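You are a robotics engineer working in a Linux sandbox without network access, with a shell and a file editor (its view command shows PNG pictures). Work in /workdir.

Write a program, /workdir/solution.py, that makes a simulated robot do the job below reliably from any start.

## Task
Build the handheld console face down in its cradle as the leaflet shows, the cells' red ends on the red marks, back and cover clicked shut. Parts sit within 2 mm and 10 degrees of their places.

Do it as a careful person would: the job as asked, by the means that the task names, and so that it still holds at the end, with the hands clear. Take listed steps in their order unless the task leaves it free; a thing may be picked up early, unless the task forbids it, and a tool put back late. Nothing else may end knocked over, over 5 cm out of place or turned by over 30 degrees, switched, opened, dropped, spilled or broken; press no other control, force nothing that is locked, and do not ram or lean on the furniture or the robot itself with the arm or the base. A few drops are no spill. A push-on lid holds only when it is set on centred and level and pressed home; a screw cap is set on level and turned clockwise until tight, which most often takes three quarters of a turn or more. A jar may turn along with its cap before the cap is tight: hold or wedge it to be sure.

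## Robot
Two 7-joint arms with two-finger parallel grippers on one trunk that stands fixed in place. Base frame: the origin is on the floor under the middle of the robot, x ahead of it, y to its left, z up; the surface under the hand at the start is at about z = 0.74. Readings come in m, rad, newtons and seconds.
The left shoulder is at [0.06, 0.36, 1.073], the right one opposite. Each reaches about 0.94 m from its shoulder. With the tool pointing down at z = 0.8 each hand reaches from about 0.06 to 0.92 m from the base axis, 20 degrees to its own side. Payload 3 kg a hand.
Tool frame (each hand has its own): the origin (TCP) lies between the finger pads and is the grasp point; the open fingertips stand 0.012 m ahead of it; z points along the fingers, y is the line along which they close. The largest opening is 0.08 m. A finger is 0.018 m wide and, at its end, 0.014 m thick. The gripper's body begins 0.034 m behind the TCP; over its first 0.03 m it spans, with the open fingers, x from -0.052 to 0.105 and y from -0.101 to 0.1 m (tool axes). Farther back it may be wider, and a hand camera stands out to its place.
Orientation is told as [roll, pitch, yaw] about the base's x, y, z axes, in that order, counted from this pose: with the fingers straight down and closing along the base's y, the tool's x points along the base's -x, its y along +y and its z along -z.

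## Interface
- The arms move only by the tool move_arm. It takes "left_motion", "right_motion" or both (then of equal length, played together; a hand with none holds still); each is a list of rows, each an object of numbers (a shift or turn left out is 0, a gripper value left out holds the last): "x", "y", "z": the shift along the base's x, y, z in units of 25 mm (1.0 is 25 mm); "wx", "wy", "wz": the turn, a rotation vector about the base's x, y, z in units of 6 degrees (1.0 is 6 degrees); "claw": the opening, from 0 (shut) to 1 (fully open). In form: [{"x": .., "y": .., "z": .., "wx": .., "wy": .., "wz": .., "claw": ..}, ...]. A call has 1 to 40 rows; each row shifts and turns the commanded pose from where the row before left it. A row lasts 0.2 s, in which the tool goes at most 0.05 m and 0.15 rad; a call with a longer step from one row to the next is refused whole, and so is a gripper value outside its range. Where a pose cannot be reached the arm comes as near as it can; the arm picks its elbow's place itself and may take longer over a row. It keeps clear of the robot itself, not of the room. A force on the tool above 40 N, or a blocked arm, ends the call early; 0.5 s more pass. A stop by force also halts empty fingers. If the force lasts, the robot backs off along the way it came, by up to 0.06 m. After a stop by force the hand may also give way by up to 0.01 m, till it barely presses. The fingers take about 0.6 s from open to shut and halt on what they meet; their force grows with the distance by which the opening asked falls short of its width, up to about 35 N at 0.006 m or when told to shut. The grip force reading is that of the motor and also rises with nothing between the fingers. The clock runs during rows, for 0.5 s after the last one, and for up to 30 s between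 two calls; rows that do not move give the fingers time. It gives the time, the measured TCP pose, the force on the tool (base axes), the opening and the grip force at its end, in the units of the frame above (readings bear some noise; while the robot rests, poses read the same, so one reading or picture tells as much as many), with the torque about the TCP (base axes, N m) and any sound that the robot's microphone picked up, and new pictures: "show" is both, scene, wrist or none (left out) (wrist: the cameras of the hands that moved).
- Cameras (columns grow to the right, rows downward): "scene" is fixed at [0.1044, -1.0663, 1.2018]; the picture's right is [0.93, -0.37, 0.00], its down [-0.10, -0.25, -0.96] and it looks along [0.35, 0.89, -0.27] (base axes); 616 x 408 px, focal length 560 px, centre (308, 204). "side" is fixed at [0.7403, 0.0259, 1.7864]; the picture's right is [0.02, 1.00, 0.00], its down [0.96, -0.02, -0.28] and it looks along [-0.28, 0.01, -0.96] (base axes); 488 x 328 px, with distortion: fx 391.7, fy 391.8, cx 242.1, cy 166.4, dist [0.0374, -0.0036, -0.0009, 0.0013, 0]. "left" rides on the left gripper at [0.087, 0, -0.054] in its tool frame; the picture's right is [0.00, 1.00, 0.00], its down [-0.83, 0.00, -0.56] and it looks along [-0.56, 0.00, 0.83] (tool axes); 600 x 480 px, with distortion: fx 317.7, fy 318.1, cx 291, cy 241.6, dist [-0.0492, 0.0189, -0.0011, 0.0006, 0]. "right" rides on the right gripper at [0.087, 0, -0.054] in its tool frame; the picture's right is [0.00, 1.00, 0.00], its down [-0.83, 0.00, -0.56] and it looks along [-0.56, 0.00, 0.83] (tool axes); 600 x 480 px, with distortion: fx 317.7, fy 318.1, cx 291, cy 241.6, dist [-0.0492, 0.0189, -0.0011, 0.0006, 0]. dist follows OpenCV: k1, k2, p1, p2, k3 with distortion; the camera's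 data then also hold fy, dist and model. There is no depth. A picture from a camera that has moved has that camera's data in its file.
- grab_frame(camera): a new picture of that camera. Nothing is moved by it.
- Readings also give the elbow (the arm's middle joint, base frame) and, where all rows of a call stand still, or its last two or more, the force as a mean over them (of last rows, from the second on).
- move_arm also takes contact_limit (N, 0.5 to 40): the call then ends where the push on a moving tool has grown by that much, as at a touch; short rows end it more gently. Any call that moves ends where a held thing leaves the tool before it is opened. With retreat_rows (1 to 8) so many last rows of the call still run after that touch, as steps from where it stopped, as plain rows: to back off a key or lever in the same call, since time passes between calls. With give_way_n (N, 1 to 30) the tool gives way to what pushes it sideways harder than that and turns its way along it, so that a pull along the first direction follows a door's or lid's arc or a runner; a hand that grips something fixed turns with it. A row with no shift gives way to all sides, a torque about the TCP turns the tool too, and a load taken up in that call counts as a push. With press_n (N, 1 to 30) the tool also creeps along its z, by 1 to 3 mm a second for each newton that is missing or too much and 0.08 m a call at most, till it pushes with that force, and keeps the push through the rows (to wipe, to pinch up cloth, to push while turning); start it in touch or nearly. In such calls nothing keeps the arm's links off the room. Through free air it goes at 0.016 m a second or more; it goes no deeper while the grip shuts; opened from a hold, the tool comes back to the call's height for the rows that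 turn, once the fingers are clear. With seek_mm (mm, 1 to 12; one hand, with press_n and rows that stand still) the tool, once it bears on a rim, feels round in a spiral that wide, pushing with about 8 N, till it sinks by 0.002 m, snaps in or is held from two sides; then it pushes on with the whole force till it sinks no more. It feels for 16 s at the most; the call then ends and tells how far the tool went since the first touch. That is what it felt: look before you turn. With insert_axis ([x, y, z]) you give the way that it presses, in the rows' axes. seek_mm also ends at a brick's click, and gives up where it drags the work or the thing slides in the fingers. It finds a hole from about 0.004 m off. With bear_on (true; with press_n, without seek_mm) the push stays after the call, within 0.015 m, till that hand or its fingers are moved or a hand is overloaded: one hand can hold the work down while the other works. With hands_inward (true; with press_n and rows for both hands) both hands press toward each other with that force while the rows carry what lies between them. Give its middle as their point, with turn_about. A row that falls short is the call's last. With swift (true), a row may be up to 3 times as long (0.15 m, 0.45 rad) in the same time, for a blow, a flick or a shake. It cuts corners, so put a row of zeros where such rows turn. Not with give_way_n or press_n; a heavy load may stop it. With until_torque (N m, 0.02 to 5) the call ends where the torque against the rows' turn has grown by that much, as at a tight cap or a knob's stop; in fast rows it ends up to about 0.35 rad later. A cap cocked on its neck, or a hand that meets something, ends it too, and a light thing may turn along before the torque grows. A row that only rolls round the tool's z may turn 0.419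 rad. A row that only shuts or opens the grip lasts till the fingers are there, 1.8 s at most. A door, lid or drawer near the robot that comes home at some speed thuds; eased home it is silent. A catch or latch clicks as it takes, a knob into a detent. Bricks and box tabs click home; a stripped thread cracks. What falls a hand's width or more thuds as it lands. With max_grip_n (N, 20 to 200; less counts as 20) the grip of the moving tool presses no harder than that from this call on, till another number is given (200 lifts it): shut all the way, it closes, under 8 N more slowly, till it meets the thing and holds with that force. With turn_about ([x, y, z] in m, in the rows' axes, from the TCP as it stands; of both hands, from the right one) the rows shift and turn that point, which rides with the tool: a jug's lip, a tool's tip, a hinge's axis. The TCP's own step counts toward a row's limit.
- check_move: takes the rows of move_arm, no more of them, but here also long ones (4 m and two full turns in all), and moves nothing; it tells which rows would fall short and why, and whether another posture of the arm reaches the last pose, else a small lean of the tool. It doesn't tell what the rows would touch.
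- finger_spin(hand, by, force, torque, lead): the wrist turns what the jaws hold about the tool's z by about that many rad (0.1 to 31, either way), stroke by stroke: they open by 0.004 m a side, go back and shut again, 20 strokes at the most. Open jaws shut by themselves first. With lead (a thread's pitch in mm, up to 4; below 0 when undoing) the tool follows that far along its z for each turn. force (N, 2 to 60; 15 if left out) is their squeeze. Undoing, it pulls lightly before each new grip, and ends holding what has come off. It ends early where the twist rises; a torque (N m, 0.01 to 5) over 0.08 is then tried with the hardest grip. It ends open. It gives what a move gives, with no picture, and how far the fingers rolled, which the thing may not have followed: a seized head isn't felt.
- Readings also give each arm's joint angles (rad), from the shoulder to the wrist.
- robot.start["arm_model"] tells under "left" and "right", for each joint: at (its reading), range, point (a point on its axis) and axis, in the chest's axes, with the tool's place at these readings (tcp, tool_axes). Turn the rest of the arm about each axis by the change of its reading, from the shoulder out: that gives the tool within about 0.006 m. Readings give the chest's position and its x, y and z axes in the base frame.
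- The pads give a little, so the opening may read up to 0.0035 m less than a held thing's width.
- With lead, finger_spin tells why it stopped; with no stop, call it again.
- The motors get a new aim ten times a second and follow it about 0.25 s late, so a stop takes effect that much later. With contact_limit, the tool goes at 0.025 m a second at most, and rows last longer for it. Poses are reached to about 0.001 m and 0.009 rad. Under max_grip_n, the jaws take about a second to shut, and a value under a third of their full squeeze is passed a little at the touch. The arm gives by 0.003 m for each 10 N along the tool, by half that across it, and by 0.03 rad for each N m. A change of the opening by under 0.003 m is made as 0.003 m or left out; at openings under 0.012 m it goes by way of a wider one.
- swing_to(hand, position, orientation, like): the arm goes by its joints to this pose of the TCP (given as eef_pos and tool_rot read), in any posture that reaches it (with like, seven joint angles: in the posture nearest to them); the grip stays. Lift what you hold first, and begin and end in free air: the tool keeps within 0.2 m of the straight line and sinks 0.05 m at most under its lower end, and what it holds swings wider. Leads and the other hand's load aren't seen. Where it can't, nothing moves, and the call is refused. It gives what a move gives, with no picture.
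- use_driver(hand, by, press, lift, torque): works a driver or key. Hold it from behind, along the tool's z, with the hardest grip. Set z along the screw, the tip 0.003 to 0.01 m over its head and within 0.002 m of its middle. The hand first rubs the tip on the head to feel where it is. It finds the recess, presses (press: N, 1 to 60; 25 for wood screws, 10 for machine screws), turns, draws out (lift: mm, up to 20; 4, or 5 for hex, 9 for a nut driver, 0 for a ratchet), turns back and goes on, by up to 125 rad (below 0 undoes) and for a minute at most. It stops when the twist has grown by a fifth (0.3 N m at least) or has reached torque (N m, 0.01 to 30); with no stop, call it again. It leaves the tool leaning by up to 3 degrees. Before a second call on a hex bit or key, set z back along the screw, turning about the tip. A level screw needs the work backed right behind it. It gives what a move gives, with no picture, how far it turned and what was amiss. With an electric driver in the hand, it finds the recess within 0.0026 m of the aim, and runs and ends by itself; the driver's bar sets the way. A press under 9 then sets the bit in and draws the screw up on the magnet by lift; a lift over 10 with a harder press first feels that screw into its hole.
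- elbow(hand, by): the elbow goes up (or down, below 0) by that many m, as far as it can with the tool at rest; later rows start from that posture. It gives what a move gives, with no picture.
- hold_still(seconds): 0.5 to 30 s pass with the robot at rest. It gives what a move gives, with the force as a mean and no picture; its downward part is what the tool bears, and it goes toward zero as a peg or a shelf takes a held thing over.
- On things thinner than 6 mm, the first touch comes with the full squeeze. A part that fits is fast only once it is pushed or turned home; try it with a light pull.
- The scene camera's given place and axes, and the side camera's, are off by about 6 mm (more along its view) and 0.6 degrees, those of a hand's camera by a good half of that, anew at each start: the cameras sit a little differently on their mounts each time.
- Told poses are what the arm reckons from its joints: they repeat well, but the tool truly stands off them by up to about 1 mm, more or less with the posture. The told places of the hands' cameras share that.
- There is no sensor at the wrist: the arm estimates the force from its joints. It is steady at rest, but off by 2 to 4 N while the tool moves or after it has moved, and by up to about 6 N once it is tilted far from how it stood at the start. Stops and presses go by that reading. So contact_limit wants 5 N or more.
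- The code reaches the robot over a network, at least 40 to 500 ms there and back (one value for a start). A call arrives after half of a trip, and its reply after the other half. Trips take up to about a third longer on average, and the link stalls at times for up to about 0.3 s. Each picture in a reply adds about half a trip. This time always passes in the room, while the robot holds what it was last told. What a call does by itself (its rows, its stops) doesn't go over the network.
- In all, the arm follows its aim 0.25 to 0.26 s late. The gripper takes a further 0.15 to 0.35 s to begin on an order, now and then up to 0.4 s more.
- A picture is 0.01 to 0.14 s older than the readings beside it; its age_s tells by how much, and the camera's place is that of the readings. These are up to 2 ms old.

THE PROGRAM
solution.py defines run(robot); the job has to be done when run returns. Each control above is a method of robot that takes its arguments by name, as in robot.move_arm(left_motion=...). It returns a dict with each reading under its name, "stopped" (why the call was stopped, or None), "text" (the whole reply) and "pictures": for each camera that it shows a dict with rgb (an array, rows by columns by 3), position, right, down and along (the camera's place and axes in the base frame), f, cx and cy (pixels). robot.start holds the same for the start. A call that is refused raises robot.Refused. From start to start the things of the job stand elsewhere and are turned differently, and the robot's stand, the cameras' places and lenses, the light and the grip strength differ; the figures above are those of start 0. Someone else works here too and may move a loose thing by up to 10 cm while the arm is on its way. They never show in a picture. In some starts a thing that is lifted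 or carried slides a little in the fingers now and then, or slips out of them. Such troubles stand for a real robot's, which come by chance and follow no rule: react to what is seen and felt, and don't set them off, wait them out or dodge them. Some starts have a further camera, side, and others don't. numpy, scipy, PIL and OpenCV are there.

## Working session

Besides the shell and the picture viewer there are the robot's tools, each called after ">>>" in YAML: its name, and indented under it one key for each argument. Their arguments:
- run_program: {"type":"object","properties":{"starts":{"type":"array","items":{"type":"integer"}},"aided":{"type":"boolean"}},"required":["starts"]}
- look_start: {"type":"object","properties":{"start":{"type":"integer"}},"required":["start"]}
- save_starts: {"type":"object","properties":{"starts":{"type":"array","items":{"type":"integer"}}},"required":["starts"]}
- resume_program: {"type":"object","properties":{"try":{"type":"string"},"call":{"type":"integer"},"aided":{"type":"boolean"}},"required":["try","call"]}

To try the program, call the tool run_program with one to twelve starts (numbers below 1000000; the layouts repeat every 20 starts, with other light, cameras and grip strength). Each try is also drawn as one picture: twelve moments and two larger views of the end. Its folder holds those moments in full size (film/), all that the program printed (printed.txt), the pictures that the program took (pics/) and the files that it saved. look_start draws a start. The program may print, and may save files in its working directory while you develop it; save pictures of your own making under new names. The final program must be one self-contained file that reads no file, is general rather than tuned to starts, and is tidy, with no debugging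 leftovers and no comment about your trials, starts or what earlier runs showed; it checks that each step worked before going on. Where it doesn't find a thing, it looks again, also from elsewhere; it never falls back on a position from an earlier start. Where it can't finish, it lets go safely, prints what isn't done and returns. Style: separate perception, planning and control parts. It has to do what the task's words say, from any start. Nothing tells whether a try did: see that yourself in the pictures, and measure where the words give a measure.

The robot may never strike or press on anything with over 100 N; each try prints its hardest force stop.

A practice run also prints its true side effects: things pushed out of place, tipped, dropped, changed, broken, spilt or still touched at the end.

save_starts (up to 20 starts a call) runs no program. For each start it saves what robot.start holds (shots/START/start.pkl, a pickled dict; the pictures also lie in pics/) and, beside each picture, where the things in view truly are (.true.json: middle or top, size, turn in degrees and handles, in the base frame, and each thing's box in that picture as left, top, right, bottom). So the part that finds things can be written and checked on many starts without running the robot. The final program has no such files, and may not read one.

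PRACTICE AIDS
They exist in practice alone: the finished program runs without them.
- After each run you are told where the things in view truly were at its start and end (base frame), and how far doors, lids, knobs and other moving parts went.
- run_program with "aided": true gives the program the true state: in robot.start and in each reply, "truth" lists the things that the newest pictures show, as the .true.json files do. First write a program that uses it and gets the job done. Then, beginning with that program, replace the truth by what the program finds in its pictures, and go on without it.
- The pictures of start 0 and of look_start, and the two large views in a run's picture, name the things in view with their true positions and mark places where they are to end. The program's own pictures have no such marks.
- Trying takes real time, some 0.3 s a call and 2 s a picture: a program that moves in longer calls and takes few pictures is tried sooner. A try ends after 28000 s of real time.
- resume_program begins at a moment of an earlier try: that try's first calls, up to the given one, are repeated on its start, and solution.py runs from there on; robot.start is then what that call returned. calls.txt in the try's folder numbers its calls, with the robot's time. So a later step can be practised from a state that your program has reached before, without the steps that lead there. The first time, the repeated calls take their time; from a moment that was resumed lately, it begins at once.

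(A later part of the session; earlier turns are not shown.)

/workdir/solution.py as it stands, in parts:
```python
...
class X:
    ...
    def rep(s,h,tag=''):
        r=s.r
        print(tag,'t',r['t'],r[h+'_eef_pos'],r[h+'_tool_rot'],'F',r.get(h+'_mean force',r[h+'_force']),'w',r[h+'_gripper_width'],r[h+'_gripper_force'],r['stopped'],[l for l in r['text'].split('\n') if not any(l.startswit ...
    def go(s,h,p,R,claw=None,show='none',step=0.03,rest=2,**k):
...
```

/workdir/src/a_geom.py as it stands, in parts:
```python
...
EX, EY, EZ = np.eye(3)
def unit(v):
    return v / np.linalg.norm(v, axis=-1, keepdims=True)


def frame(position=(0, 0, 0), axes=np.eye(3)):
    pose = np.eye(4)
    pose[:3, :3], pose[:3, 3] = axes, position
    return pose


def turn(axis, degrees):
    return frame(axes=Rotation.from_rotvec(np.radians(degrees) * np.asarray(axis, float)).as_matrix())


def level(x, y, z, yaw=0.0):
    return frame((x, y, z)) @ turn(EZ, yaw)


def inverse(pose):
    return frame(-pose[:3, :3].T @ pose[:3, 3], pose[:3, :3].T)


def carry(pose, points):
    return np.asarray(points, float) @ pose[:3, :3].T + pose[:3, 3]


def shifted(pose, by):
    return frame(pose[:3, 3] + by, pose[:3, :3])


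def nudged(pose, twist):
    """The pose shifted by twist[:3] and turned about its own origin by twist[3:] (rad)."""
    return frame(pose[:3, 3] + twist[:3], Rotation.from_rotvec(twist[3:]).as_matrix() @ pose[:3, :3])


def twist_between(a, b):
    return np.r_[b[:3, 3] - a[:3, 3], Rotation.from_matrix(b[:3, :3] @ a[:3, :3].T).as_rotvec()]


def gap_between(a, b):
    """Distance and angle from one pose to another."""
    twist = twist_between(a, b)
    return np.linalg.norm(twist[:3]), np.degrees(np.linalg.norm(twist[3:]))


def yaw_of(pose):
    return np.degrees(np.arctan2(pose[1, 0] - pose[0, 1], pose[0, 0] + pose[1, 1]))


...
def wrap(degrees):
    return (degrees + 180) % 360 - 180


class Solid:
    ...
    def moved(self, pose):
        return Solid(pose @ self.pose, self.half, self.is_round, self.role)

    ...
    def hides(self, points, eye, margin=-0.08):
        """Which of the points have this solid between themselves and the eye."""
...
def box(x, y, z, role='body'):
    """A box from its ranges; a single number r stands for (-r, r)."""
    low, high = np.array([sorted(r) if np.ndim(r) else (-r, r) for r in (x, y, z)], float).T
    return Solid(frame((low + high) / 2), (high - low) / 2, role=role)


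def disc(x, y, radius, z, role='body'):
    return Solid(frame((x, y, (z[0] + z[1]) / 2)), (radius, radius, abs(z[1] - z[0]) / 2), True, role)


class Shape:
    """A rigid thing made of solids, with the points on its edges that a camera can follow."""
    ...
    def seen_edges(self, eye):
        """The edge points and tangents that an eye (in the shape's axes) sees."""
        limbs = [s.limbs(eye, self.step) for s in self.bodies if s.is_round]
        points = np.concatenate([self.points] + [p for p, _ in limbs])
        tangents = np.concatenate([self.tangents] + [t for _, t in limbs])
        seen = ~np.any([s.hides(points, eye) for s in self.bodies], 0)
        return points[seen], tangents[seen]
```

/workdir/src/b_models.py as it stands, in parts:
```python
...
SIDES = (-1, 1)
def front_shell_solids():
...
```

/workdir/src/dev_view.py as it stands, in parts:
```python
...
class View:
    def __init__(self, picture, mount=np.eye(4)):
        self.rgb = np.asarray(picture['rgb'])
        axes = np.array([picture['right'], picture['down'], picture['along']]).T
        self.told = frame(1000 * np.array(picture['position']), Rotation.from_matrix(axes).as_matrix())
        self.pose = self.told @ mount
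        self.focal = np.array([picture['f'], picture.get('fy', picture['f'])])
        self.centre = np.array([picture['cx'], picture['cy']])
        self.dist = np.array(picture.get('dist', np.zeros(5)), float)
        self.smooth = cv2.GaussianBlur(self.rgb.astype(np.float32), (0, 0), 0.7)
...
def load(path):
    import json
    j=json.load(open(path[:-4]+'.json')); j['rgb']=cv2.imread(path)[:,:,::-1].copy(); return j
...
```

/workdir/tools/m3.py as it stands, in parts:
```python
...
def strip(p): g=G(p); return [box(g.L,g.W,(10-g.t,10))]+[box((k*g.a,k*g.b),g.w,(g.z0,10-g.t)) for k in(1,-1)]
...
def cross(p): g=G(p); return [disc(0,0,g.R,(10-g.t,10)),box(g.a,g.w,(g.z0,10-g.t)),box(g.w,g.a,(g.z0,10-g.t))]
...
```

View /workdir/view/a.png

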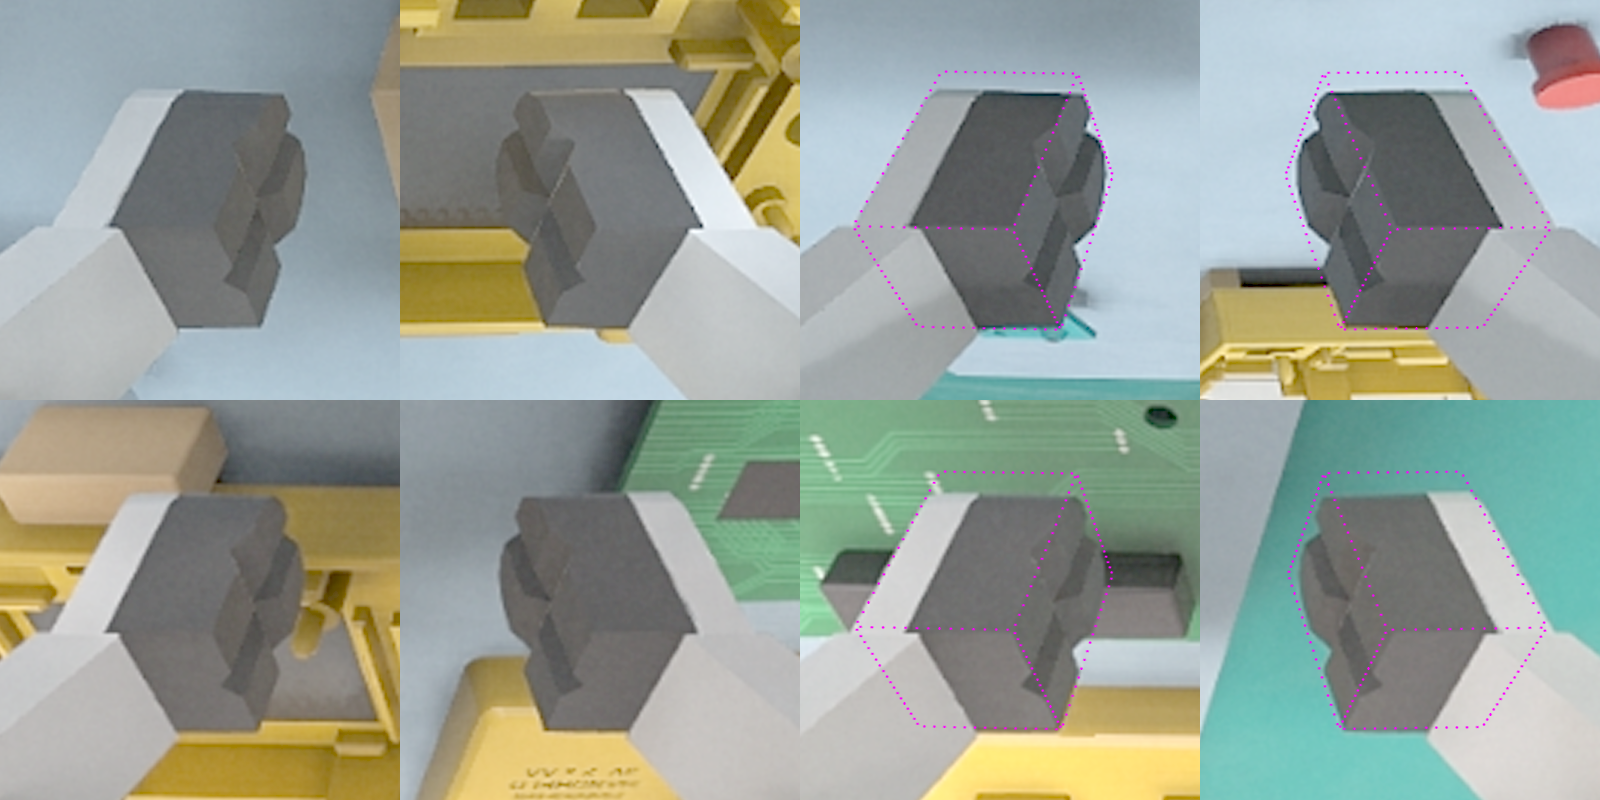

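```bash
cd /workdir && cat > src/c_hand.py <<'E'
from b_models import *

# ======================================================================
# The hand, in the tool's axes.
# ======================================================================

DOWN = np.diag([-1.0, 1.0, -1.0, 1.0])
TIP = 12.2
FINGER_HALF, FINGER_THICK, FULL_OPENING = 8.75, 14.5, 80.0
LENS = frame((87, 0, -54)) @ turn(EY, -34.2) @ turn(EZ, 90)
PALM = [box(32, 101, (-100, -34)), box((-52, -32), 13, (-80, -40)), box((32, 99), 25, (-85, -47)),
        box((32, 108), 25, (-85, -62)), disc(0, 0, 65, (-160, -100)), disc(0, 0, 110, (-260, -175))]


def hand_pose(position, yaw=0.0, pitch=0.0):
    """Fingers down; at no yaw the camera is on the robot's side, and pitch raises it."""
    return frame(position) @ turn(EZ, yaw) @ turn(EY, pitch) @ DOWN


def fingertips(inner, outer=None):
    """The room that the fingertips take while they go from one opening to another."""
    outer = inner if outer is None else outer
    return [box(FINGER_HALF, (s * inner / 2, s * (outer / 2 + FINGER_THICK)), (-5.6, TIP)) for s in SIDES]


def shanks(opening):
    return [box(10.5, (s * (opening / 2 + 8), s * (opening / 2 + 27)), (-34, -5.6)) for s in SIDES]
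E
cat > src/d_vision.py <<'E'
from c_hand import *

# ======================================================================
# Perception: fitting a shape's edges to pictures.
# ======================================================================


class View:
    """A picture from a hand's camera, with the hand as it stood."""

    def __init__(self, picture, opening, mount):
        self.rgb = np.asarray(picture['rgb'])
        self.smooth = cv2.GaussianBlur(self.rgb.astype(np.float32), (0, 0), 0.7)
        axes = Rotation.from_matrix(np.array([picture['right'], picture['down'], picture['along']]).T).as_matrix()
        self.hand = frame(1000 * np.array(picture['position']), axes) @ inverse(LENS)
        self.pose = self.hand @ mount
        self.opening = opening
        self.focal = np.array([picture['f'], picture.get('fy', picture['f'])])
        self.centre = np.array([picture['cx'], picture['cy']])
        self.distortion = np.array(picture.get('dist', np.zeros(5)), float)

    @property
    def eye(self):
        return self.pose[:3, 3]

    @property
    def fingers(self):
        return [s.moved(self.hand) for s in fingertips(self.opening) + shanks(self.opening)]

    def project(self, points):
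        p = (points - self.eye) @ self.pose[:3, :3]
        flat = np.clip(p[..., :2] / np.maximum(p[..., 2:], 1.0), -2, 2)
        x, y = flat[..., 0], flat[..., 1]
        k1, k2, p1, p2, k3 = self.distortion
        r = x * x + y * y
        k = 1 + r * (k1 + r * (k2 + r * k3))
        bent = [x * k + 2 * p1 * x * y + p2 * (r + 2 * x * x), y * k + 2 * p2 * x * y + p1 * (r + 2 * y * y)]
        return np.stack(bent, -1) * self.focal + self.centre

    def rays(self, pixels):
        flat = (np.atleast_2d(pixels) - self.centre) / self.focal
        flat = cv2.undistortPoints(flat[:, None], np.eye(3), self.distortion)[:, 0]
        return unit(np.c_[flat, np.ones(len(flat))] @ self.pose[:3, :3].T)

    def on_level(self, pixels, z):
        rays = self.rays(pixels)
        return self.eye + rays * ((z - self.eye[2]) / np.minimum(rays[:, 2:], -0.05))

    def shows(self, pixels, margin=3):
        return ((pixels > margin) & (pixels < np.array(self.rgb.shape[1::-1]) - 1 - margin)).all(-1)

    def edges_of(self, shape, pose, blockers=()):
        """The shape's edge points and tangents (its own axes) that nothing hides from this camera."""
        points, tangents = shape.seen_edges(carry(inverse(pose), self.eye))
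        placed = carry(pose, points)
        seen = self.shows(self.project(placed))
        for solid, margin in [(s, 0.3) for s in self.fingers] + [(s, -0.05) for s in blockers]:
            seen &= ~solid.hides(placed, self.eye, margin)
        return points[seen], tangents[seen]

    def find_edges(self, points, tangents, reach):
        """Looks across each edge point for the picture's edge, up to reach pixels away.

        Gives its offset in pixels, its weight, and the pixels by which the point crosses the edge per mm.
        """
        pixels = self.project(points)
        along = unit(self.project(points + 0.1 * tangents) - pixels + 1e-12)
        across = np.c_[-along[:, 1], along[:, 0]]
        steps = np.arange(-reach - 1, reach + 1.01, 0.5)
        line = pixels[:, None] + steps[:, None] * across[:, None]
        profile = np.mean([cv2.remap(self.smooth, np.float32(line + k * along[:, None]), None, cv2.INTER_CUBIC)
                           for k in (-1, 0, 1)], 0)
        slope = np.linalg.norm(profile[:, 2:] - profile[:, :-2], axis=2)
        before, here, after, steps = slope[:, :-2], slope[:, 1:-1], slope[:, 2:], steps[2:-2]
        score = ((here >= before) & (here > after)) * np.sqrt(here) * np.exp(-0.5 * (steps / (0.6 * reach)) ** 2)
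        best = np.arange(len(points)), score.argmax(1)
        before, here, after = before[best], here[best], after[best]
        offset = steps[best[1]] + 0.25 * np.clip((before - after) / np.minimum(before - 2 * here + after, -1e-6), -1, 1)
        found = (score[best] > 0) & self.shows(pixels, reach + 2)
        weight = found * here ** 2 / (here ** 2 + 8 ** 2) / (1 + (offset / (0.3 * reach)) ** 2) ** 2
        gradient = np.stack([((self.project(points + 0.05 * e) - pixels) * across).sum(1) / 0.05 for e in np.eye(3)], 1)
        return offset, weight, gradient


def stiffness(spread, axes=np.eye(3)):
    """The weight of a belief in a pose, from its spread in mm and degrees along the given axes."""
    both = np.kron(np.eye(2), axes)
    return both @ np.diag((np.array(spread, float) * np.repeat([1, np.pi / 180], 3)) ** -2) @ both.T


def fit(views, shape, pose, belief, reaches=(6, 4, 3, 2, 2), blockers=()):
    """The pose near the given one at which the shape's edges lie on the pictures', and the share that do."""
    believed, share = pose, 0.0
    for turn_number, reach in enumerate(reaches):
        if turn_number % 2 == 0:
            edges = [(view, *view.edges_of(shape, pose, blockers)) for view in views]
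        normal, pull, weights = belief.copy(), belief @ twist_between(pose, believed), []
        for view, points, tangents in edges:
            if len(points):
                points = carry(pose, points)
                offset, weight, gradient = view.find_edges(points, tangents @ pose[:3, :3].T, reach)
                rows = np.c_[gradient, np.cross(points - pose[:3, 3], gradient)]
                normal += rows.T @ (rows * weight[:, None])
                pull += rows.T @ (weight * offset)
                weights.append(weight)
        pose = nudged(pose, np.linalg.solve(normal, pull))
        share = np.concatenate(weights).mean() if weights else 0.0
    return pose, share


def finger_marks(opening):
    """The borders between the black pads and their white backing, as points and tangents."""
    run = np.linspace(-1, 1, 14)[:, None]
    points = [line for s in SIDES for line in ((8.75, s * (opening / 2 + 10.9), 1.5) + 5.5 * run * EZ,
                                               (0, s * (opening / 2 + 10.9), -5.6) + 7 * run * EX)]
    return np.concatenate(points), np.repeat([EZ, EX, EZ, EX], len(run), 0)


def calibrate(views, shape, pose, mount, reaches, trust_fingers=0.0):
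    """Fits the shape's pose and the camera's mount together; each view may be off a little by itself."""
    slop = np.zeros((len(views), 6))
    for reach in reaches:
        normal = np.zeros((12 + slop.size,) * 2)
        pull = np.zeros(len(normal))
        normal[:6, :6] = stiffness((30, 30, 30, 0.02, 0.02, 30))
        normal[6:12, 6:12] = stiffness((5, 5, 5, 1, 1, 1))
        normal[12:, 12:] = np.kron(np.eye(len(views)), stiffness((0.15, 0.15, 0.15, 0.02, 0.02, 0.02)))
        pull[12:] = -normal[12:, 12:] @ slop.ravel()
        for i, view in enumerate(views):
            view.pose = nudged(view.hand @ mount, slop[i])
            to_mount = np.kron(np.eye(2), view.hand[:3, :3])
            sets = [(pose, view.edges_of(shape, pose), 0.3), (view.hand, finger_marks(view.opening), trust_fingers)]
            for place, (points, tangents), trust in sets:
                points = carry(place, points)
                offset, weight, gradient = view.find_edges(points, tangents @ place[:3, :3].T, reach)
                by_camera = -np.c_[gradient, np.cross(points - view.eye, gradient)]
                rows = np.zeros((len(points), len(normal)))
                rows[:, 6:12] = by_camera @ to_mount
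                if place is pose:
                    rows[:, :6] = np.c_[gradient, np.cross(points - pose[:3, 3], gradient)]
                    rows[:, 12 + 6 * i:18 + 6 * i] = by_camera
                normal += trust * rows.T @ (rows * weight[:, None])
                pull += trust * rows.T @ (weight * offset)
        change = np.linalg.solve(normal, pull)
        pose, mount, slop = nudged(pose, change[:6]), nudged(mount, change[6:12]), slop + change[12:].reshape(-1, 6)
    for view in views:
        view.pose = view.hand @ mount
    return pose, mount
E
cat > src/g_control.py <<'E'
from d_vision import *

# ======================================================================
# Control.
# ======================================================================


class Setback(Exception):
    """A step did not go as planned."""


SHOULDER = dict(left=np.array([60.0, 360, 1073]), right=np.array([60.0, -360, 1073]))
MIDDLE_SWING = dict(left=-45.0, right=45.0)


def swing_of(side, pose):
    """The hand's yaw, told within the turn of the wrist that is centred on its range."""
    x, y, _ = pose[:3, 3] - SHOULDER[side]
    middle = np.degrees(np.arctan2(y, x)) + MIDDLE_SWING[side]
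    return middle + wrap(yaw_of(pose @ DOWN) - middle)


def poses_between(side, start, end, step=40.0):
    """Poses on the straight way from start to end, turning the way round that the wrist allows."""
    yaws = [swing_of(side, pose) for pose in (start, end)]
    leans = [twist_between(np.eye(4), pose @ DOWN @ turn(EZ, -yaw)) for pose, yaw in zip((start, end), yaws)]
    change = leans[1] - leans[0]
    count = int(max(np.linalg.norm(change[:3]) / step,
                    (abs(yaws[1] - yaws[0]) + np.degrees(np.linalg.norm(change[3:]))) / (0.2 * step))) + 1
    return [nudged(np.eye(4), leans[0] + t * change) @ turn(EZ, yaws[0] + t * (yaws[1] - yaws[0])) @ DOWN
            for t in np.arange(1, count + 1) / count]


def rows_through(start, poses):
    rows = []
    for a, b in zip([start] + poses, poses):
        twist = twist_between(a, b)
        rows.append(dict(zip(('x', 'y', 'z', 'wx', 'wy', 'wz'), np.r_[twist[:3] / 25, np.degrees(twist[3:]) / 6].tolist())))
    return rows


class Arm:
    """One arm with its gripper and camera."""

    def __init__(self, robot, side):
        self.robot, self.side, self.mount = robot, side, LENS
        self.read(robot.start)
        self.aim = self.pose

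    def read(self, reply):
        self.reply = reply
        axes = Rotation.from_euler('xyz', reply[self.side + '_tool_rot']).as_matrix()
        self.pose = frame(1000 * np.array(reply[self.side + '_eef_pos']), axes) @ DOWN
        self.opening = 1000 * reply[self.side + '_gripper_width']
        self.force = np.array(reply[self.side + '_force'])

    def view(self):
        """The picture that came with the last move."""
        return View(self.reply['pictures'][self.side], self.opening, self.mount)

    def play(self, rows, look=False, **options):
        """Runs the rows, and tells whether they ran to their end."""
        for first in range(0, len(rows), 40):
            show = 'wrist' if look and first + 40 >= len(rows) else 'none'
            self.read(self.robot.move_arm(**{self.side + '_motion': rows[first:first + 40]}, show=show, **options))
            if self.reply['stopped']:
                self.aim = self.pose
                return False
        return True

    def move(self, *targets, step=36.0, opening=None, rest=1, look=False, **options):
        """Goes through the targets in straight lines, at step mm a row; tells whether nothing stopped it."""
        poses = []
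        for target in targets:
            poses += poses_between(self.side, poses[-1] if poses else self.aim, target, step)
        rows = rows_through(self.aim, poses) + [{} for _ in range(rest)]
        if opening is not None:
            rows[0]['claw'] = min(1.0, opening / FULL_OPENING)
        self.aim = poses[-1]
        arrived = self.play(rows, look, **options)
        if arrived and gap_between(self.aim, self.pose)[0] < 1.5:
            self.aim = nudged(self.aim, 0.3 * twist_between(self.aim, self.pose))
        return arrived

    def grip(self, opening, look=False, **options):
        self.play([{'claw': min(1.0, opening / FULL_OPENING)}, {}, {}], look, **options)
E
cat > tools/build.py <<'E'
import sys,glob,re,os
# build.py [experiment.py]: joins src/[a-z]_*.py (and an experiment) into solution.py
os.chdir('/workdir')
files=sorted(glob.glob('src/[a-z]_*.py'))
if len(sys.argv)>1: files+=['src/dev_kit.py']+sys.argv[1:]
out=[]
for f in files:
    t=re.sub(r'^from ([a-z]_\w+|dev_kit) import \*\n','',open(f).read(),flags=re.M)
    out.append(t.strip('\n'))
open('solution.py','w').write('\n\n\n'.join(out)+'\n')
compile(open('solution.py').read(),'solution.py','exec')
print('built',sum(o.count('\n')+3 for o in out),'lines')
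E
cat > src/dev_kit.py <<'E'
from g_control import *
import pickle
np.set_printoptions(precision=2,suppress=True,linewidth=170)
def tw(a,b): return (twist_between(a,b)*[1,1,1,57.3,57.3,57.3]).round(2)
def said(r): return [l for l in r['text'].split('\n') if not any(l.startswith(p) for p in('left','right','chest','t:'))]
def rep(arm,tag,origin=np.zeros(3)):
    print(tag,'t',arm.reply['t'],(arm.pose[:3,3]-origin).round(2),'F',arm.force.round(1),'w %.2f'%arm.opening,arm.reply[arm.side+'_gripper_force'],arm.reply['stopped'] or '',said(arm.reply) or '')
def truth(robot,name): return [t for t in robot.start['truth'] if t['name']==name]
def draw(view,items,P=None,half=None,size=400,gamma=0.65,blockers=()):
    if P is None: k=size/600; M=np.array([[k,0,0],[0,k,0.]]); sh=(size,int(size*.8))
    else:
        P=np.array(P,float); uv=view.project(P); d=(P-view.eye)@view.pose[:3,2]; k=size/(2*half*view.focal[0]/d); M=np.array([[k,0,size/2-k*uv[0]],[0,k,size/2-k*uv[1]]]); sh=(size,size)
    im=cv2.warpAffine(view.rgb[:,:,::-1].copy(),M,sh,flags=cv2.INTER_CUBIC); im=np.clip(255*(im/230.)**gamma,0,255).astype(np.uint8)
    for shape,pose in items:
        p,t=view.edges_of(shape,pose,blockers); q=view.project(carry(pose,p))@M[:,:2].T+M[:,2]
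        for u in q: cv2.circle(im,tuple(int(round(a*8)) for a in u),5,(255,0,255),-1,cv2.LINE_AA,3)
    return im
def label(im,text):
    cv2.putText(im,str(text),(3,14),0,0.45,(255,255,255),3); cv2.putText(im,str(text),(3,14),0,0.45,(0,0,200),1); return im
def grid(ims,cols,name):
    h=max(i.shape[0] for i in ims); w=max(i.shape[1] for i in ims)
    M=np.zeros(((len(ims)+cols-1)//cols*h,cols*w,3),np.uint8)
    for k,i in enumerate(ims): M[k//cols*h:k//cols*h+i.shape[0],k%cols*w:k%cols*w+i.shape[1]]=i
    cv2.imwrite(name if '.' in name else '/workdir/view/'+name+'.png',M)
def looking(target,distance,yaw,pitch):
    pose=hand_pose((0,0,0),yaw,pitch)
    return shifted(pose,np.array(target,float)-carry(pose@LENS,(0,0,distance)))
E
python3 - <<'E'
import sys; sys.path.insert(0,'/workdir/src')
from dev_kit import *
print(LENS); print(np.degrees(np.arcsin(0.5624)))
for s in range(6):
    d=pickle.load(open(f'/workdir/shots/{s}/start.pkl','rb'))
    class R: start=d
    for side in('left','right'):
        a=Arm(R,side); v=a.view(); print(s,side,twist_between(a.pose,v.hand)*[1,1,1,57.3,57.3,57.3],v.focal,v.centre,v.distortion)
E
```

```text
[[  0.    -0.83  -0.56  87.  ]
 [  1.     0.     0.     0.  ]
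 [  0.    -0.56   0.83 -54.  ]
 [  0.     0.     0.     1.  ]]
34.221936766770924
0 left [ 0.52 -0.16 -0.67 -0.   -0.02  0.03] [317.7 318.1] [291.  241.6] [-0.05  0.02 -0.    0.    0.  ]
0 right [-0.11  0.01 -0.75 -0.03  0.02  0.05] [317.7 318.1] [291.  241.6] [-0.05  0.02 -0.    0.    0.  ]
1 left [ 0.46  0.18 -1.21 -0.11  0.05  0.01] [317.7 318.1] [291.  241.6] [-0.05  0.02 -0.    0.    0.  ]
1 right [ 1.34  0.57 -1.24 -0.11 -0.04 -0.06] [317.7 318.1] [291.  241.6] [-0.05  0.02 -0.    0.    0.  ]
2 left [ 0.36  0.39 -0.7   0.1  -0.18  0.06] [317.7 318.1] [291.  241.6] [-0.05  0.02 -0.    0.    0.  ]
2 right [ 0.91  0.84 -0.58  0.06 -0.13  0.13] [317.7 318.1] [291.  241.6] [-0.05  0.02 -0.    0.    0.  ]
3 left [ 0.37 -0.5  -1.45 -0.05  0.03 -0.03] [317.7 318.1] [291.  241.6] [-0.05  0.02 -0.    0.    0.  ]
3 right [-0.53 -0.7  -0.96 -0.11  0.04  0.  ] [317.7 318.1] [291.  241.6] [-0.05  0.02 -0.    0.    0.  ]
4 left [-1.15 -0.59 -2.12 -0.11 -0.05 -0.18] [317.7 318.1] [291.  241.6] [-0.05  0.02 -0.    0.    0.  ]
4 right [ 0.55 -0.89 -0.81 -0.06 -0.06 -0.09] [317.7 318.1] [291.  241.6] [-0.05  0.02 -0.    0.    0.  ]
5 left [ 0.57 -0.24 -0.85 -0.11  0.03  0.04] [317.7 318.1] [291.  241.6] [-0.05  0.02 -0.    0.    0.  ]
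5 right [ 0.52 -1.03 -1.13 -0.1  -0.03  0.04] [317.7 318.1] [291.  241.6] [-0.05  0.02 -0.    0.    0.  ]
```

```bash
cd /workdir && python3 - <<'E'
import re
p='src/d_vision.py'; s=open(p).read()
s=s.replace('''class View:
    """A picture from a hand's camera, with the hand as it stood."""

    def __init__(self, picture, opening, mount):
        self.rgb = np.asarray(picture['rgb'])
        self.smooth = cv2.GaussianBlur(self.rgb.astype(np.float32), (0, 0), 0.7)
        axes = Rotation.from_matrix(np.array([picture['right'], picture['down'], picture['along']]).T).as_matrix()
        self.hand = frame(1000 * np.array(picture['position']), axes) @ inverse(LENS)
        self.pose = self.hand @ mount
        self.opening = opening
''','''def told_place(picture):
    axes = np.array([picture['right'], picture['down'], picture['along']]).T
    return frame(1000 * np.array(picture['position']), Rotation.from_matrix(axes).as_matrix())


class View:
    """A picture from a hand's camera, with the hand as it stood."""

    def __init__(self, picture, hand, opening, mount):
        self.rgb = np.asarray(picture['rgb'])
        self.smooth = cv2.GaussianBlur(self.rgb.astype(np.float32), (0, 0), 0.7)
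        self.hand, self.opening, self.pose = hand, opening, hand @ mount
''')
open(p,'w').write(s)
p='src/g_control.py'; s=open(p).read()
s=s.replace('''        self.robot, self.side, self.mount = robot, side, LENS
        self.read(robot.start)
        self.aim = self.pose
''','''        self.robot, self.side = robot, side
        self.read(robot.start)
        self.aim = self.pose
        self.mount = self.told_mount = inverse(self.pose) @ told_place(robot.start['pictures'][side])
''').replace('''        return View(self.reply['pictures'][self.side], self.opening, self.mount)''','''        picture = self.reply['pictures'][self.side]
        return View(picture, told_place(picture) @ inverse(self.told_mount), self.opening, self.mount)''')
open(p,'w').write(s)
E
mkdir -p exp && cat > exp/common.py <<'E'
SHELL=Shape(front_shell_solids(),1.5)
ROUGH=Shape([box(40,80,(0,2.5)),box((-12,28),29,(0,2.5),'print'),box((-40,-37.5),80,(0,13.5)),box(40,(77.5,80),(0,13.5)),box(40,(-77.5,-80),(0,13.5))],2)
def shell_guess(robot):
    c=truth(robot,'circuit board')[0]['centre']; return level(c[0]*1000+45,c[1]*1000-230,760)
def park(arm):
    s=1 if arm.side=='left' else -1
    arm.move(shifted(arm.aim,[0,0,max(0,900-arm.aim[2,3])]),hand_pose((400,s*500,1000)),step=45)
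def calib(arm,shell,save=None):
    s=1 if arm.side=='left' else -1
    V=[]
    for yaw,pitch,d in((0,34,200),(0,0,170),(-75,0,170),(60*(-s),30,180),(75,0,170),(0,-12,160)):
        if s*yaw>70: yaw=s*65
        arm.move(looking(carry(shell,(0,0,5)),d,yaw,pitch),opening=80,look=True,step=45); V.append(arm.view())
    print('hand gap',tw(arm.pose,V[-1].hand))
    keep=[v.smooth for v in V]
    for v in V: q=v.smooth; v.smooth=np.repeat((200*(q[...,0]-q[...,2])/(q.sum(2)+20))[...,None],3,2)
    pose,mount=calibrate(V,ROUGH,shell,arm.mount,(20,20,16,12,8,6,4))
    for v,k in zip(V,keep): v.smooth=k
    pose,mount=calibrate(V,SHELL,pose,mount,(4,3,3,2,2,2))
    print(arm.side,'shell',tw(shell,pose),'mount',tw(LENS,mount),'told',tw(LENS,arm.told_mount))
    p2,m2=calibrate(V,SHELL,pose,mount,(4,3,3,2,2,2),1.0)
    print('   with fingers: shell',tw(shell,p2),'mount',tw(LENS,m2))
    arm.mount=mount
    if save: pickle.dump(([(v.rgb,v.hand,v.opening) for v in V],pose,mount),open(save,'wb'))
    return pose
def touch(arm,pose,depth,tag,origin,limit=5):
    arm.move(pose); hit=not arm.move(shifted(pose,[0,0,-depth]),contact_limit=limit,step=3,rest=0); rep(arm,tag,origin)
    arm.move(pose)
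E
cat > exp/e1.py <<'E'
def run(robot):
    L,R=Arm(robot,'left'),Arm(robot,'right')
    g=shell_guess(robot); park(R)
    S=calib(L,g,'cal_left.pkl'); o=S[:3,3]+[0,0,TIP]
    L.move(hand_pose(carry(S,(0,0,60))),opening=0)
    H=lambda x,y,z,yaw=0,pitch=0: hand_pose(carry(S,(x,y,z+TIP)),yaw,pitch)
    touch(L,H(8,0,8),8,'window',o)
    for y in (9,11,13,14,15,16):
        touch(L,H(0,77.5-y+0.0,17) if 0 else H(-24.5,77.5-y,17),8,'wall y %d'%y,o)
    L.move(H(-24.5,60,30),H(0,0,30))
    for x in (7.5,8.5,9.5):
        touch(L,H(-37.5+x,0,17),8,'wall x %.1f'%x,o)
    L.move(H(0,0,30)); touch(L,H(15.5,44,17),10,'pad pin',o)
    L.move(H(15.5,44,30)); touch(L,H(-20,30,26),10,'pcb pin',o)
    L.move(H(-20,30,40)); touch(L,H(-150,0,0),10,'board',o)
    L.move(H(-150,0,40)); park(L)
    S=calib(R,g,'cal_right.pkl'); o=S[:3,3]+[0,0,TIP]
    R.move(hand_pose(carry(S,(0,0,60))),opening=0)
    touch(R,H(8,0,8),8,'window',o)
    R.move(H(0,0,40)); touch(R,H(-150,0,0),10,'board',o)
    R.move(H(-150,0,40))
E
python3 tools/build.py exp/common.py exp/e1.py
```

```text
built 593 lines
```

>>> run_program:
  starts: [10]
  aided: true

```text
start 10: the program ran to its end; ended at 110 s after 68 calls; force stops 1, the hardest at 40 N; side effects: none; picture: runs/007_start10/film.png
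truly, at the start (base frame, m): cross key middle [0.475, -0.257, 0.759], turned -127.0 degrees; round key middle [0.417, 0.038, 0.759], turned 170.0 degrees; round key middle [0.49, 0.038, 0.759], turned -70.0 degrees; start key strip middle [0.516, -0.028, 0.759], turned -124.0 degrees; shoulder key middle [0.558, -0.297, 0.745], turned -3.0 degrees; shoulder key middle [0.394, -0.064, 0.744], turned 89.0 degrees; rubber pad middle [0.572, -0.089, 0.764], turned -90.0 degrees; rubber pad middle [0.572, -0.189, 0.764], turned -90.0 degrees; screen module middle [0.657, -0.099, 0.764], turned -90.0 degrees; loudspeaker middle [0.707, -0.279, 0.744], turned -9.0 degrees; circuit board middle [0.542, 0.321, 0.767], turned -90.0 degrees; back shell middle [0.647, 0.321, 0.765], turned -90.0 degrees; penlight cell middle [0.446, 0.266, 0.766], turned -90.0 degrees; penlight cell middle [0.446, 0.176, 0.766], turned -90.0 degrees; cell cover middle [0.438, 0.394, 0.763], turned 83.0 degrees; front shell middle [0.587, 0.091, 0.77], turned -90.0 degrees
truly, at the end (base frame, m): cross key middle [0.475, -0.257, 0.759], turned -128.0 degrees; round key middle [0.417, 0.038, 0.759], turned 169.0 degrees; round key middle [0.49, 0.038, 0.759], turned -70.0 degrees; start key strip middle [0.516, -0.028, 0.759], turned -124.0 degrees; shoulder key middle [0.558, -0.297, 0.745], turned -3.0 degrees; shoulder key middle [0.394, -0.064, 0.744], turned 89.0 degrees; rubber pad middle [0.572, -0.089, 0.764], turned -90.0 degrees; rubber pad middle [0.572, -0.189, 0.764], turned -90.0 degrees; screen module middle [0.657, -0.099, 0.764], turned -90.0 degrees; loudspeaker middle [0.707, -0.279, 0.744], turned -9.0 degrees; circuit board middle [0.542, 0.321, 0.767], turned -90.0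 degrees; back shell middle [0.647, 0.321, 0.765], turned -90.0 degrees; penlight cell middle [0.446, 0.266, 0.766], turned -90.0 degrees; penlight cell middle [0.446, 0.176, 0.766], turned -90.0 degrees; cell cover middle [0.438, 0.394, 0.763], turned 83.0 degrees; handheld project board middle [0.557, 0.091, 0.754], turned -90.0 degrees
row's line, as far along as the tool got"]
wall x 9.5 t 56.1 [-28.01   0.04   8.91] F [1.3 0.2 0.7] w 0.00 27.0  
pad pin t 61.0 [16.09 43.74 13.51] F [ 1.1 -0.8  0.9] w 0.00 26.9 stopped in row 4 (left hand): the force on the tool changed by as much as was asked; the commanded pose now lies on the row's line, as far along as the tool got ["stopped in row 4 (left hand): the force on the tool changed by as much as was asked; the commanded pose now lies on the row's line, as far along as the tool got"]
pcb pin t 66.0 [-20.61  29.94  20.81] F [ 0.  -1.1  2.7] w 0.00 26.8 stopped in row 4 (left hand): the force on the tool changed by as much as was asked; the commanded pose now lies on the row's line, as far along as the tool got ["stopped in row 4 (left hand): the force on the tool changed by as much as was asked; the commanded pose now lies on the row's line, as far along as the tool got"]
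board t 71.2 [-149.51   -0.26   -5.19] F [ 0.7 -0.4 -1.2] w 0.00 26.5 stopped in row 4 (left hand): the force on the tool passed its limit at 40 N (the readings are from after the stop); the commanded pose is now the measured one ['stops so far: 1, the hardest at 40 N', 'stopped in row 4 (left hand): the force on the tool passed its limit at 40 N (the readings are from after the stop); the commanded pose is now the measured one']
hand gap [-0.11  0.07 -0.38 -0.09 -0.03 -0.01]
right shell [ 1.47 -0.44  0.01 -0.06 -0.06 -0.38] mount [-4.57 -1.98  2.2   0.   -0.05 -0.31] told [-1.5  -0.6   1.1  -0.02 -0.03 -0.  ]
   with fingers: shell [ 1.49 -0.46  0.03 -0.03 -0.05 -0.39] mount [-4.66 -1.96  2.14 -0.   -0.03 -0.29]
window t 101.9 [ -1.97 -20.96   7.29] F [ 0.1 -1.3  1.9] w 0.00 25.9 stopped in row 3 (right hand): the force on the tool changed by as much as was asked; the commanded pose now lies on the row's line, as far along as the tool got ['stops so far: 1, the hardest at 40 N', "stopped in row 3 (right hand): the force on the tool changed by as much as was asked; the commanded pose now lies on the row's line, as far along as the tool got"]
board t 107.5 [-149.97    1.24   -5.81] F [-1.   0.7  1.5] w 0.00 26.7 stopped in row 4 (right hand): the force on the tool changed by as much as was asked; the commanded pose now lies on the row's line, as far along as the tool got ['stops so far: 1, the hardest at 40 N', "stopped in row 4 (right hand): the force on the tool changed by as much as was asked; the commanded pose now lies on the row's line, as far along as the tool got"]
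```

```bash
cd /workdir && cut -c1-200 runs/007_start10/printed.txt; ls runs/007_start10; tail -8 runs/007_start10/calls.txt | cut -c1-200
```

```text
hand gap [-0.01 -0.26 -0.23 -0.03 -0.04 -0.03]
left shell [ 0.91  0.46 -0.31  0.   -0.03 -0.02] mount [-0.39  0.16  0.95  0.13 -0.54  0.12] told [-0.9   0.2   1.1   0.01 -0.05 -0.01]
   with fingers: shell [ 0.92  0.47 -0.33  0.01 -0.04 -0.01] mount [-0.4   0.15  0.98  0.12 -0.54  0.11]
window t 23.9 [ 7.79 -0.16  3.71] F [1.  0.1 0.4] w 0.00 27.0 stopped in row 3 (left hand): the force on the tool changed by as much as was asked; the commanded pose now lies on the row's line, as far
wall y 9 t 27.7 [-24.81  69.14  14.41] F [ 0.9 -1.4  0.1] w 0.00 26.7 stopped in row 3 (left hand): the force on the tool changed by as much as was asked; the commanded pose now lies on the row's line
wall y 11 t 31.0 [-24.21  66.84  14.61] F [-1.4 -1.   1.5] w 0.00 26.9 stopped in row 3 (left hand): the force on the tool changed by as much as was asked; the commanded pose now lies on the row's lin
wall y 13 t 34.4 [-24.81  64.24  14.51] F [-1.1 -0.3  2.3] w 0.00 27.3 stopped in row 3 (left hand): the force on the tool changed by as much as was asked; the commanded pose now lies on the row's lin
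wall y 14 t 37.8 [-24.51  63.74  13.81] F [-0.7 -0.3 -0.4] w 0.00 26.9 stopped in row 3 (left hand): the force on the tool changed by as much as was asked; the commanded pose now lies on the row's lin
wall y 15 t 41.2 [-24.31  61.94   9.71] F [-0.4  0.2 -1.1] w 0.00 26.9  
wall y 16 t 44.5 [-24.01  61.14   9.51] F [-0.6  0.2 -0.1] w 0.00 26.7  
wall x 7.5 t 49.3 [-30.61   0.04  14.71] F [-0.3  0.1  1.1] w 0.00 26.5 stopped in row 3 (left hand): the force on the tool changed by as much as was asked; the commanded pose now lies on the row's li
wall x 8.5 t 52.8 [-28.81   0.24  14.71] F [0.8 1.  0.2] w 0.00 27.2 stopped in row 3 (left hand): the force on the tool changed by as much as was asked; the commanded pose now lies on the row's line,
wall x 9.5 t 56.1 [-28.01   0.04   8.91] F [1.3 0.2 0.7] w 0.00 27.0  
pad pin t 61.0 [16.09 43.74 13.51] F [ 1.1 -0.8  0.9] w 0.00 26.9 stopped in row 4 (left hand): the force on the tool changed by as much as was asked; the commanded pose now lies on the row's line, as
pcb pin t 66.0 [-20.61  29.94  20.81] F [ 0.  -1.1  2.7] w 0.00 26.8 stopped in row 4 (left hand): the force on the tool changed by as much as was asked; the commanded pose now lies on the row's line,
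board t 71.2 [-149.51   -0.26   -5.19] F [ 0.7 -0.4 -1.2] w 0.00 26.5 stopped in row 4 (left hand): the force on the tool passed its limit at 40 N (the readings are from after the stop); the commanded
hand gap [-0.11  0.07 -0.38 -0.09 -0.03 -0.01]
right shell [ 1.47 -0.44  0.01 -0.06 -0.06 -0.38] mount [-4.57 -1.98  2.2   0.   -0.05 -0.31] told [-1.5  -0.6   1.1  -0.02 -0.03 -0.  ]
   with fingers: shell [ 1.49 -0.46  0.03 -0.03 -0.05 -0.39] mount [-4.66 -1.96  2.14 -0.   -0.03 -0.29]
window t 101.9 [ -1.97 -20.96   7.29] F [ 0.1 -1.3  1.9] w 0.00 25.9 stopped in row 3 (right hand): the force on the tool changed by as much as was asked; the commanded pose now lies on the row's line
board t 107.5 [-149.97    1.24   -5.81] F [-1.   0.7  1.5] w 0.00 26.7 stopped in row 4 (right hand): the force on the tool changed by as much as was asked; the commanded pose now lies on the row's li
cal_left.pkl
cal_right.pkl
calls.txt
film
film.png
pics
printed.txt
solution.py
61 100.5 s move_arm
62 101.9 s move_arm
63 103.0 s move_arm
64 104.0 s move_arm
65 105.9 s move_arm
66 107.5 s move_arm
67 108.5 s move_arm
68 109.8 s move_arm
```

```bash
cd /workdir && cat > /tmp/a.py <<'E'
import sys,pickle,json,glob,re; sys.path.insert(0,'/workdir/src')
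from dev_kit import *
V,pose,mount=pickle.load(open('runs/007_start10/cal_right.pkl','rb'))
for (rgb,hand,op),(yaw,pitch,d) in zip(V,((0,34,200),(0,0,170),(-75,0,170),(60,30,180),(75,0,170),(0,-12,160))):
    print(yaw,pitch,tw(looking((587,91,765),d,yaw,pitch),hand))
# offsets in run 4
L=[l for l in open('runs/004_start10/printed.txt')]
rows=[]
for l in L:
    m=re.search(r't ([\d.]+) (\[.*?\]) (\[.*?\])',l)
    if m: rows.append((float(m[1]),np.array(eval(m[2]))*1000,eval(m[3])))
for f in sorted(glob.glob('runs/004_start10/pics/*_right.json'))[1::2]:
    T=told_place(json.load(open(f))); H=T@inverse(LENS)
    r=min(rows,key=lambda r:np.linalg.norm(r[1]-H[:3,3]))
    d=H[:3,3]-r[1]; print(f[-14:],r[1].round(),np.degrees(r[2]).round(),d,d@H[:3,:3])
E
python3 /tmp/a.py
```

```text
0 34 [ -8.73 -20.61   3.78  -0.01  -1.13  -0.12]
0 0 [ -8.85 -21.21   3.55   0.13  -1.1   -0.15]
-75 0 [ -9.16 -20.88   3.53  -0.85  -0.25   9.96]
60 30 [ -9.91 -22.1    3.22   0.9   -2.56  -3.14]
75 0 [ -9.94 -21.72   3.35   1.59  -0.58  -3.44]
0 -12 [-10.25 -21.73   2.21   0.75  -1.76  -3.59]
004_right.json [618.  91. 813.] [-0. 29.  0.] [ 1.   -0.32 -0.87] [-1.3  -0.32  0.27]
006_right.json [593.  81. 823.] [  0.  -0. -60.] [ 0.74 -0.65 -0.75] [-0.93  0.32  0.76]
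009_right.json [586. 102. 822.] [ 0. -0. 90.] [ 1.35 -0.16 -1.08] [ 0.16 -1.35  1.07]
012_right.json [492.  38. 797.] [ -0. -15.  -0.] [ 1.51 -0.27 -0.85] [-1.24 -0.26  1.21]
015_right.json [583. -28. 797.] [-0.  0.  0.] [ 1.31 -0.47 -1.  ] [-1.32 -0.47  1.  ]
018_right.json [518. -27. 796.] [  0. -15.  56.] [ 1.28 -0.19 -0.95] [-0.29 -1.17  1.06]
021_right.json [375. -64. 797.] [  0. -15.  -0.] [ 0.98 -0.26 -0.95] [-0.7  -0.26  1.17]
024_right.json [413. -67. 797.] [  0. -15. 170.] [ 0.54 -0.03 -0.92] [ 0.76 -0.07  0.75]
028_right.json [581. -89. 796.] [ -0. -15.   0.] [ 1.29 -0.76 -0.95] [-1.   -0.76  1.25]
031_right.json [ 641. -190.  797.] [ 0. -0.  0.] [ 1.52 -0.46 -1.11] [-1.52 -0.46  1.11]
034_right.json [ 572. -179.  796.] [  0. -15.  90.] [ 0.73 -0.12 -0.64] [ 0.28 -0.73  0.59]
037_right.json [666. -99. 796.] [  0. -15.   0.] [ 1.07 -0.54 -0.82] [-0.82 -0.54  1.06]
040_right.json [ 544. -257.  797.] [-0. -0.  0.] [ 1.41 -0.49 -1.09] [-1.4  -0.5   1.09]
043_right.json [ 477. -257.  796.] [  0. -15.   8.] [ 0.51  1.11 -0.57] [-1.    0.26  0.86]
046_right.json [ 624. -296.  788.] [ 0. -0. -0.] [ 1.39 -0.6  -1.24] [-1.38 -0.59  1.24]
049_right.json [ 554. -296.  786.] [  0. -15.  -3.] [ 1.42 -0.37 -0.9 ] [-1.15 -0.29  1.25]
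052_right.json [ 774. -278.  788.] [ 0.  0. -0.] [ 1.4  -0.36 -1.02] [-1.4  -0.36  1.02]
055_right.json [ 707. -285.  786.] [  0. -15.  90.] [ 0.99  0.13 -0.87] [ 0.1  -1.    0.87]
```

```bash
cd /workdir && cat > /tmp/a.py <<'E'
import sys,pickle,json,glob,re; sys.path.insert(0,'/workdir/src')
from dev_kit import *
import d_vision
exec(open('exp/common.py').read())
rows=[]
for l in open('runs/003_start10/printed.txt'):
    m=re.search(r't ([\d.]+) (\[.*?\]) (\[.*?\])',l)
    if m: rows.append((float(m[1]),np.array(eval(m[2]))*1000,eval(m[3])))
src=open('src/d_vision.py').read()
exec(src[src.index('def calibrate'):].replace('return pose, mount','return pose, mount, slop').replace('0.15, 0.15, 0.15','0.5,0.5,0.5'))
for mode in('picture','reading'):
    V=[];D=[]
    for n in (15,17,18,19,21,22,23,24,27,29,32,33,38):
        f='runs/003_start10/pics/%03d_left'%n
        j=json.load(open(f+'.json')); j['rgb']=cv2.imread(f+'.png')[:,:,::-1].copy()
        H=told_place(j)@inverse(LENS)
        r=min(rows,key=lambda r:np.linalg.norm(r[1]-H[:3,3]))
        D.append(np.r_[H[:3,3]-r[1],np.degrees(r[2]),r[1]])
        if mode=='reading': H=frame(r[1],H[:3,:3])
        V.append(View(j,H,80,LENS))
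    pose,mount,slop=calibrate(V,SHELL,level(587.5,91.5,759.5),nudged(LENS,np.array([0,0,0,0,-.009,0])),(8,6,4,3,3,2,2,2))
    print(mode,tw(level(587,91,760),pose),tw(LENS,mount)); print(slop[:,:3].T, slop[:,:3].std(0))
print(np.array(D))
E
python3 /tmp/a.py
```

```text
picture [ 0.87  0.47 -0.18  0.   -0.08 -0.02] [ 0.56  0.09  0.04  0.14 -0.49  0.13]
[[ 0.04  0.03 -0.1   0.16  0.28  0.07 -0.1  -0.12 -0.09  0.03  0.07 -0.16 -0.12]
 [ 0.21 -0.   -0.09 -0.22  0.03  0.01  0.02  0.02  0.    0.03 -0.29  0.15  0.12]
 [ 0.22  0.14  0.02 -0.2  -0.28 -0.1   0.06 -0.27 -0.    0.02  0.07  0.04  0.26]] [0.12 0.13 0.16]
reading [ 0.4   0.33  0.28 -0.02 -0.02 -0.  ] [ 0.15 -0.06  0.34  0.17 -0.5   0.13]
[[ 0.   -0.06  0.05  0.04  0.12 -0.   -0.05  0.06  0.07 -0.04 -0.04 -0.1  -0.05]
 [ 0.05 -0.08 -0.14  0.08 -0.07 -0.05  0.03  0.07  0.03  0.06 -0.28  0.18  0.13]
 [ 0.19  0.05 -0.18 -0.26 -0.1  -0.27 -0.1  -0.1  -0.07  0.03 -0.09 -0.16  1.06]] [0.06 0.12 0.33]
[[  0.64  -0.24  -0.96  -0.11  34.09  -0.11 638.1  141.7  805.9 ]
 [  0.57  -0.15  -1.05  -0.11  34.09  -0.11 638.6   91.   806.9 ]
 [  0.79  -0.14  -1.23  -0.11  34.09  -0.11 638.1   41.5  806.6 ]
 [  0.95   0.25  -0.93   0.11  -0.29   0.17 629.3   39.9  806.2 ]
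 [  1.13  -0.15  -0.66   0.11  -0.29   0.17 629.3   91.6  805.9 ]
 [  0.89  -0.11  -0.94  -0.11   0.17  -0.29 629.4  141.4  806.3 ]
 [  0.99  -0.06  -0.74  -0.17 -19.88   0.4  575.1  130.5  831.5 ]
 [  1.36  -0.02  -0.49   0.17 -20.11  -0.23 575.6   51.1  831.6 ]
 [  0.42  -0.25  -0.84  -0.23   0.17 -89.78 586.8   23.9  813.5 ]
 [  0.21  -0.27  -0.75   0.11   0.   -90.01 587.2  124.4  814.2 ]
 [  0.56   0.55  -0.91   0.17   0.    89.73 586.7   58.5  814.4 ]
 [  0.74   0.59  -0.95   0.17  -0.11  90.24 587.6  157.1  814.4 ]
 [  0.39   0.6    0.16   0.11   0.11 135.68 527.1   91.4  868.9 ]]
```

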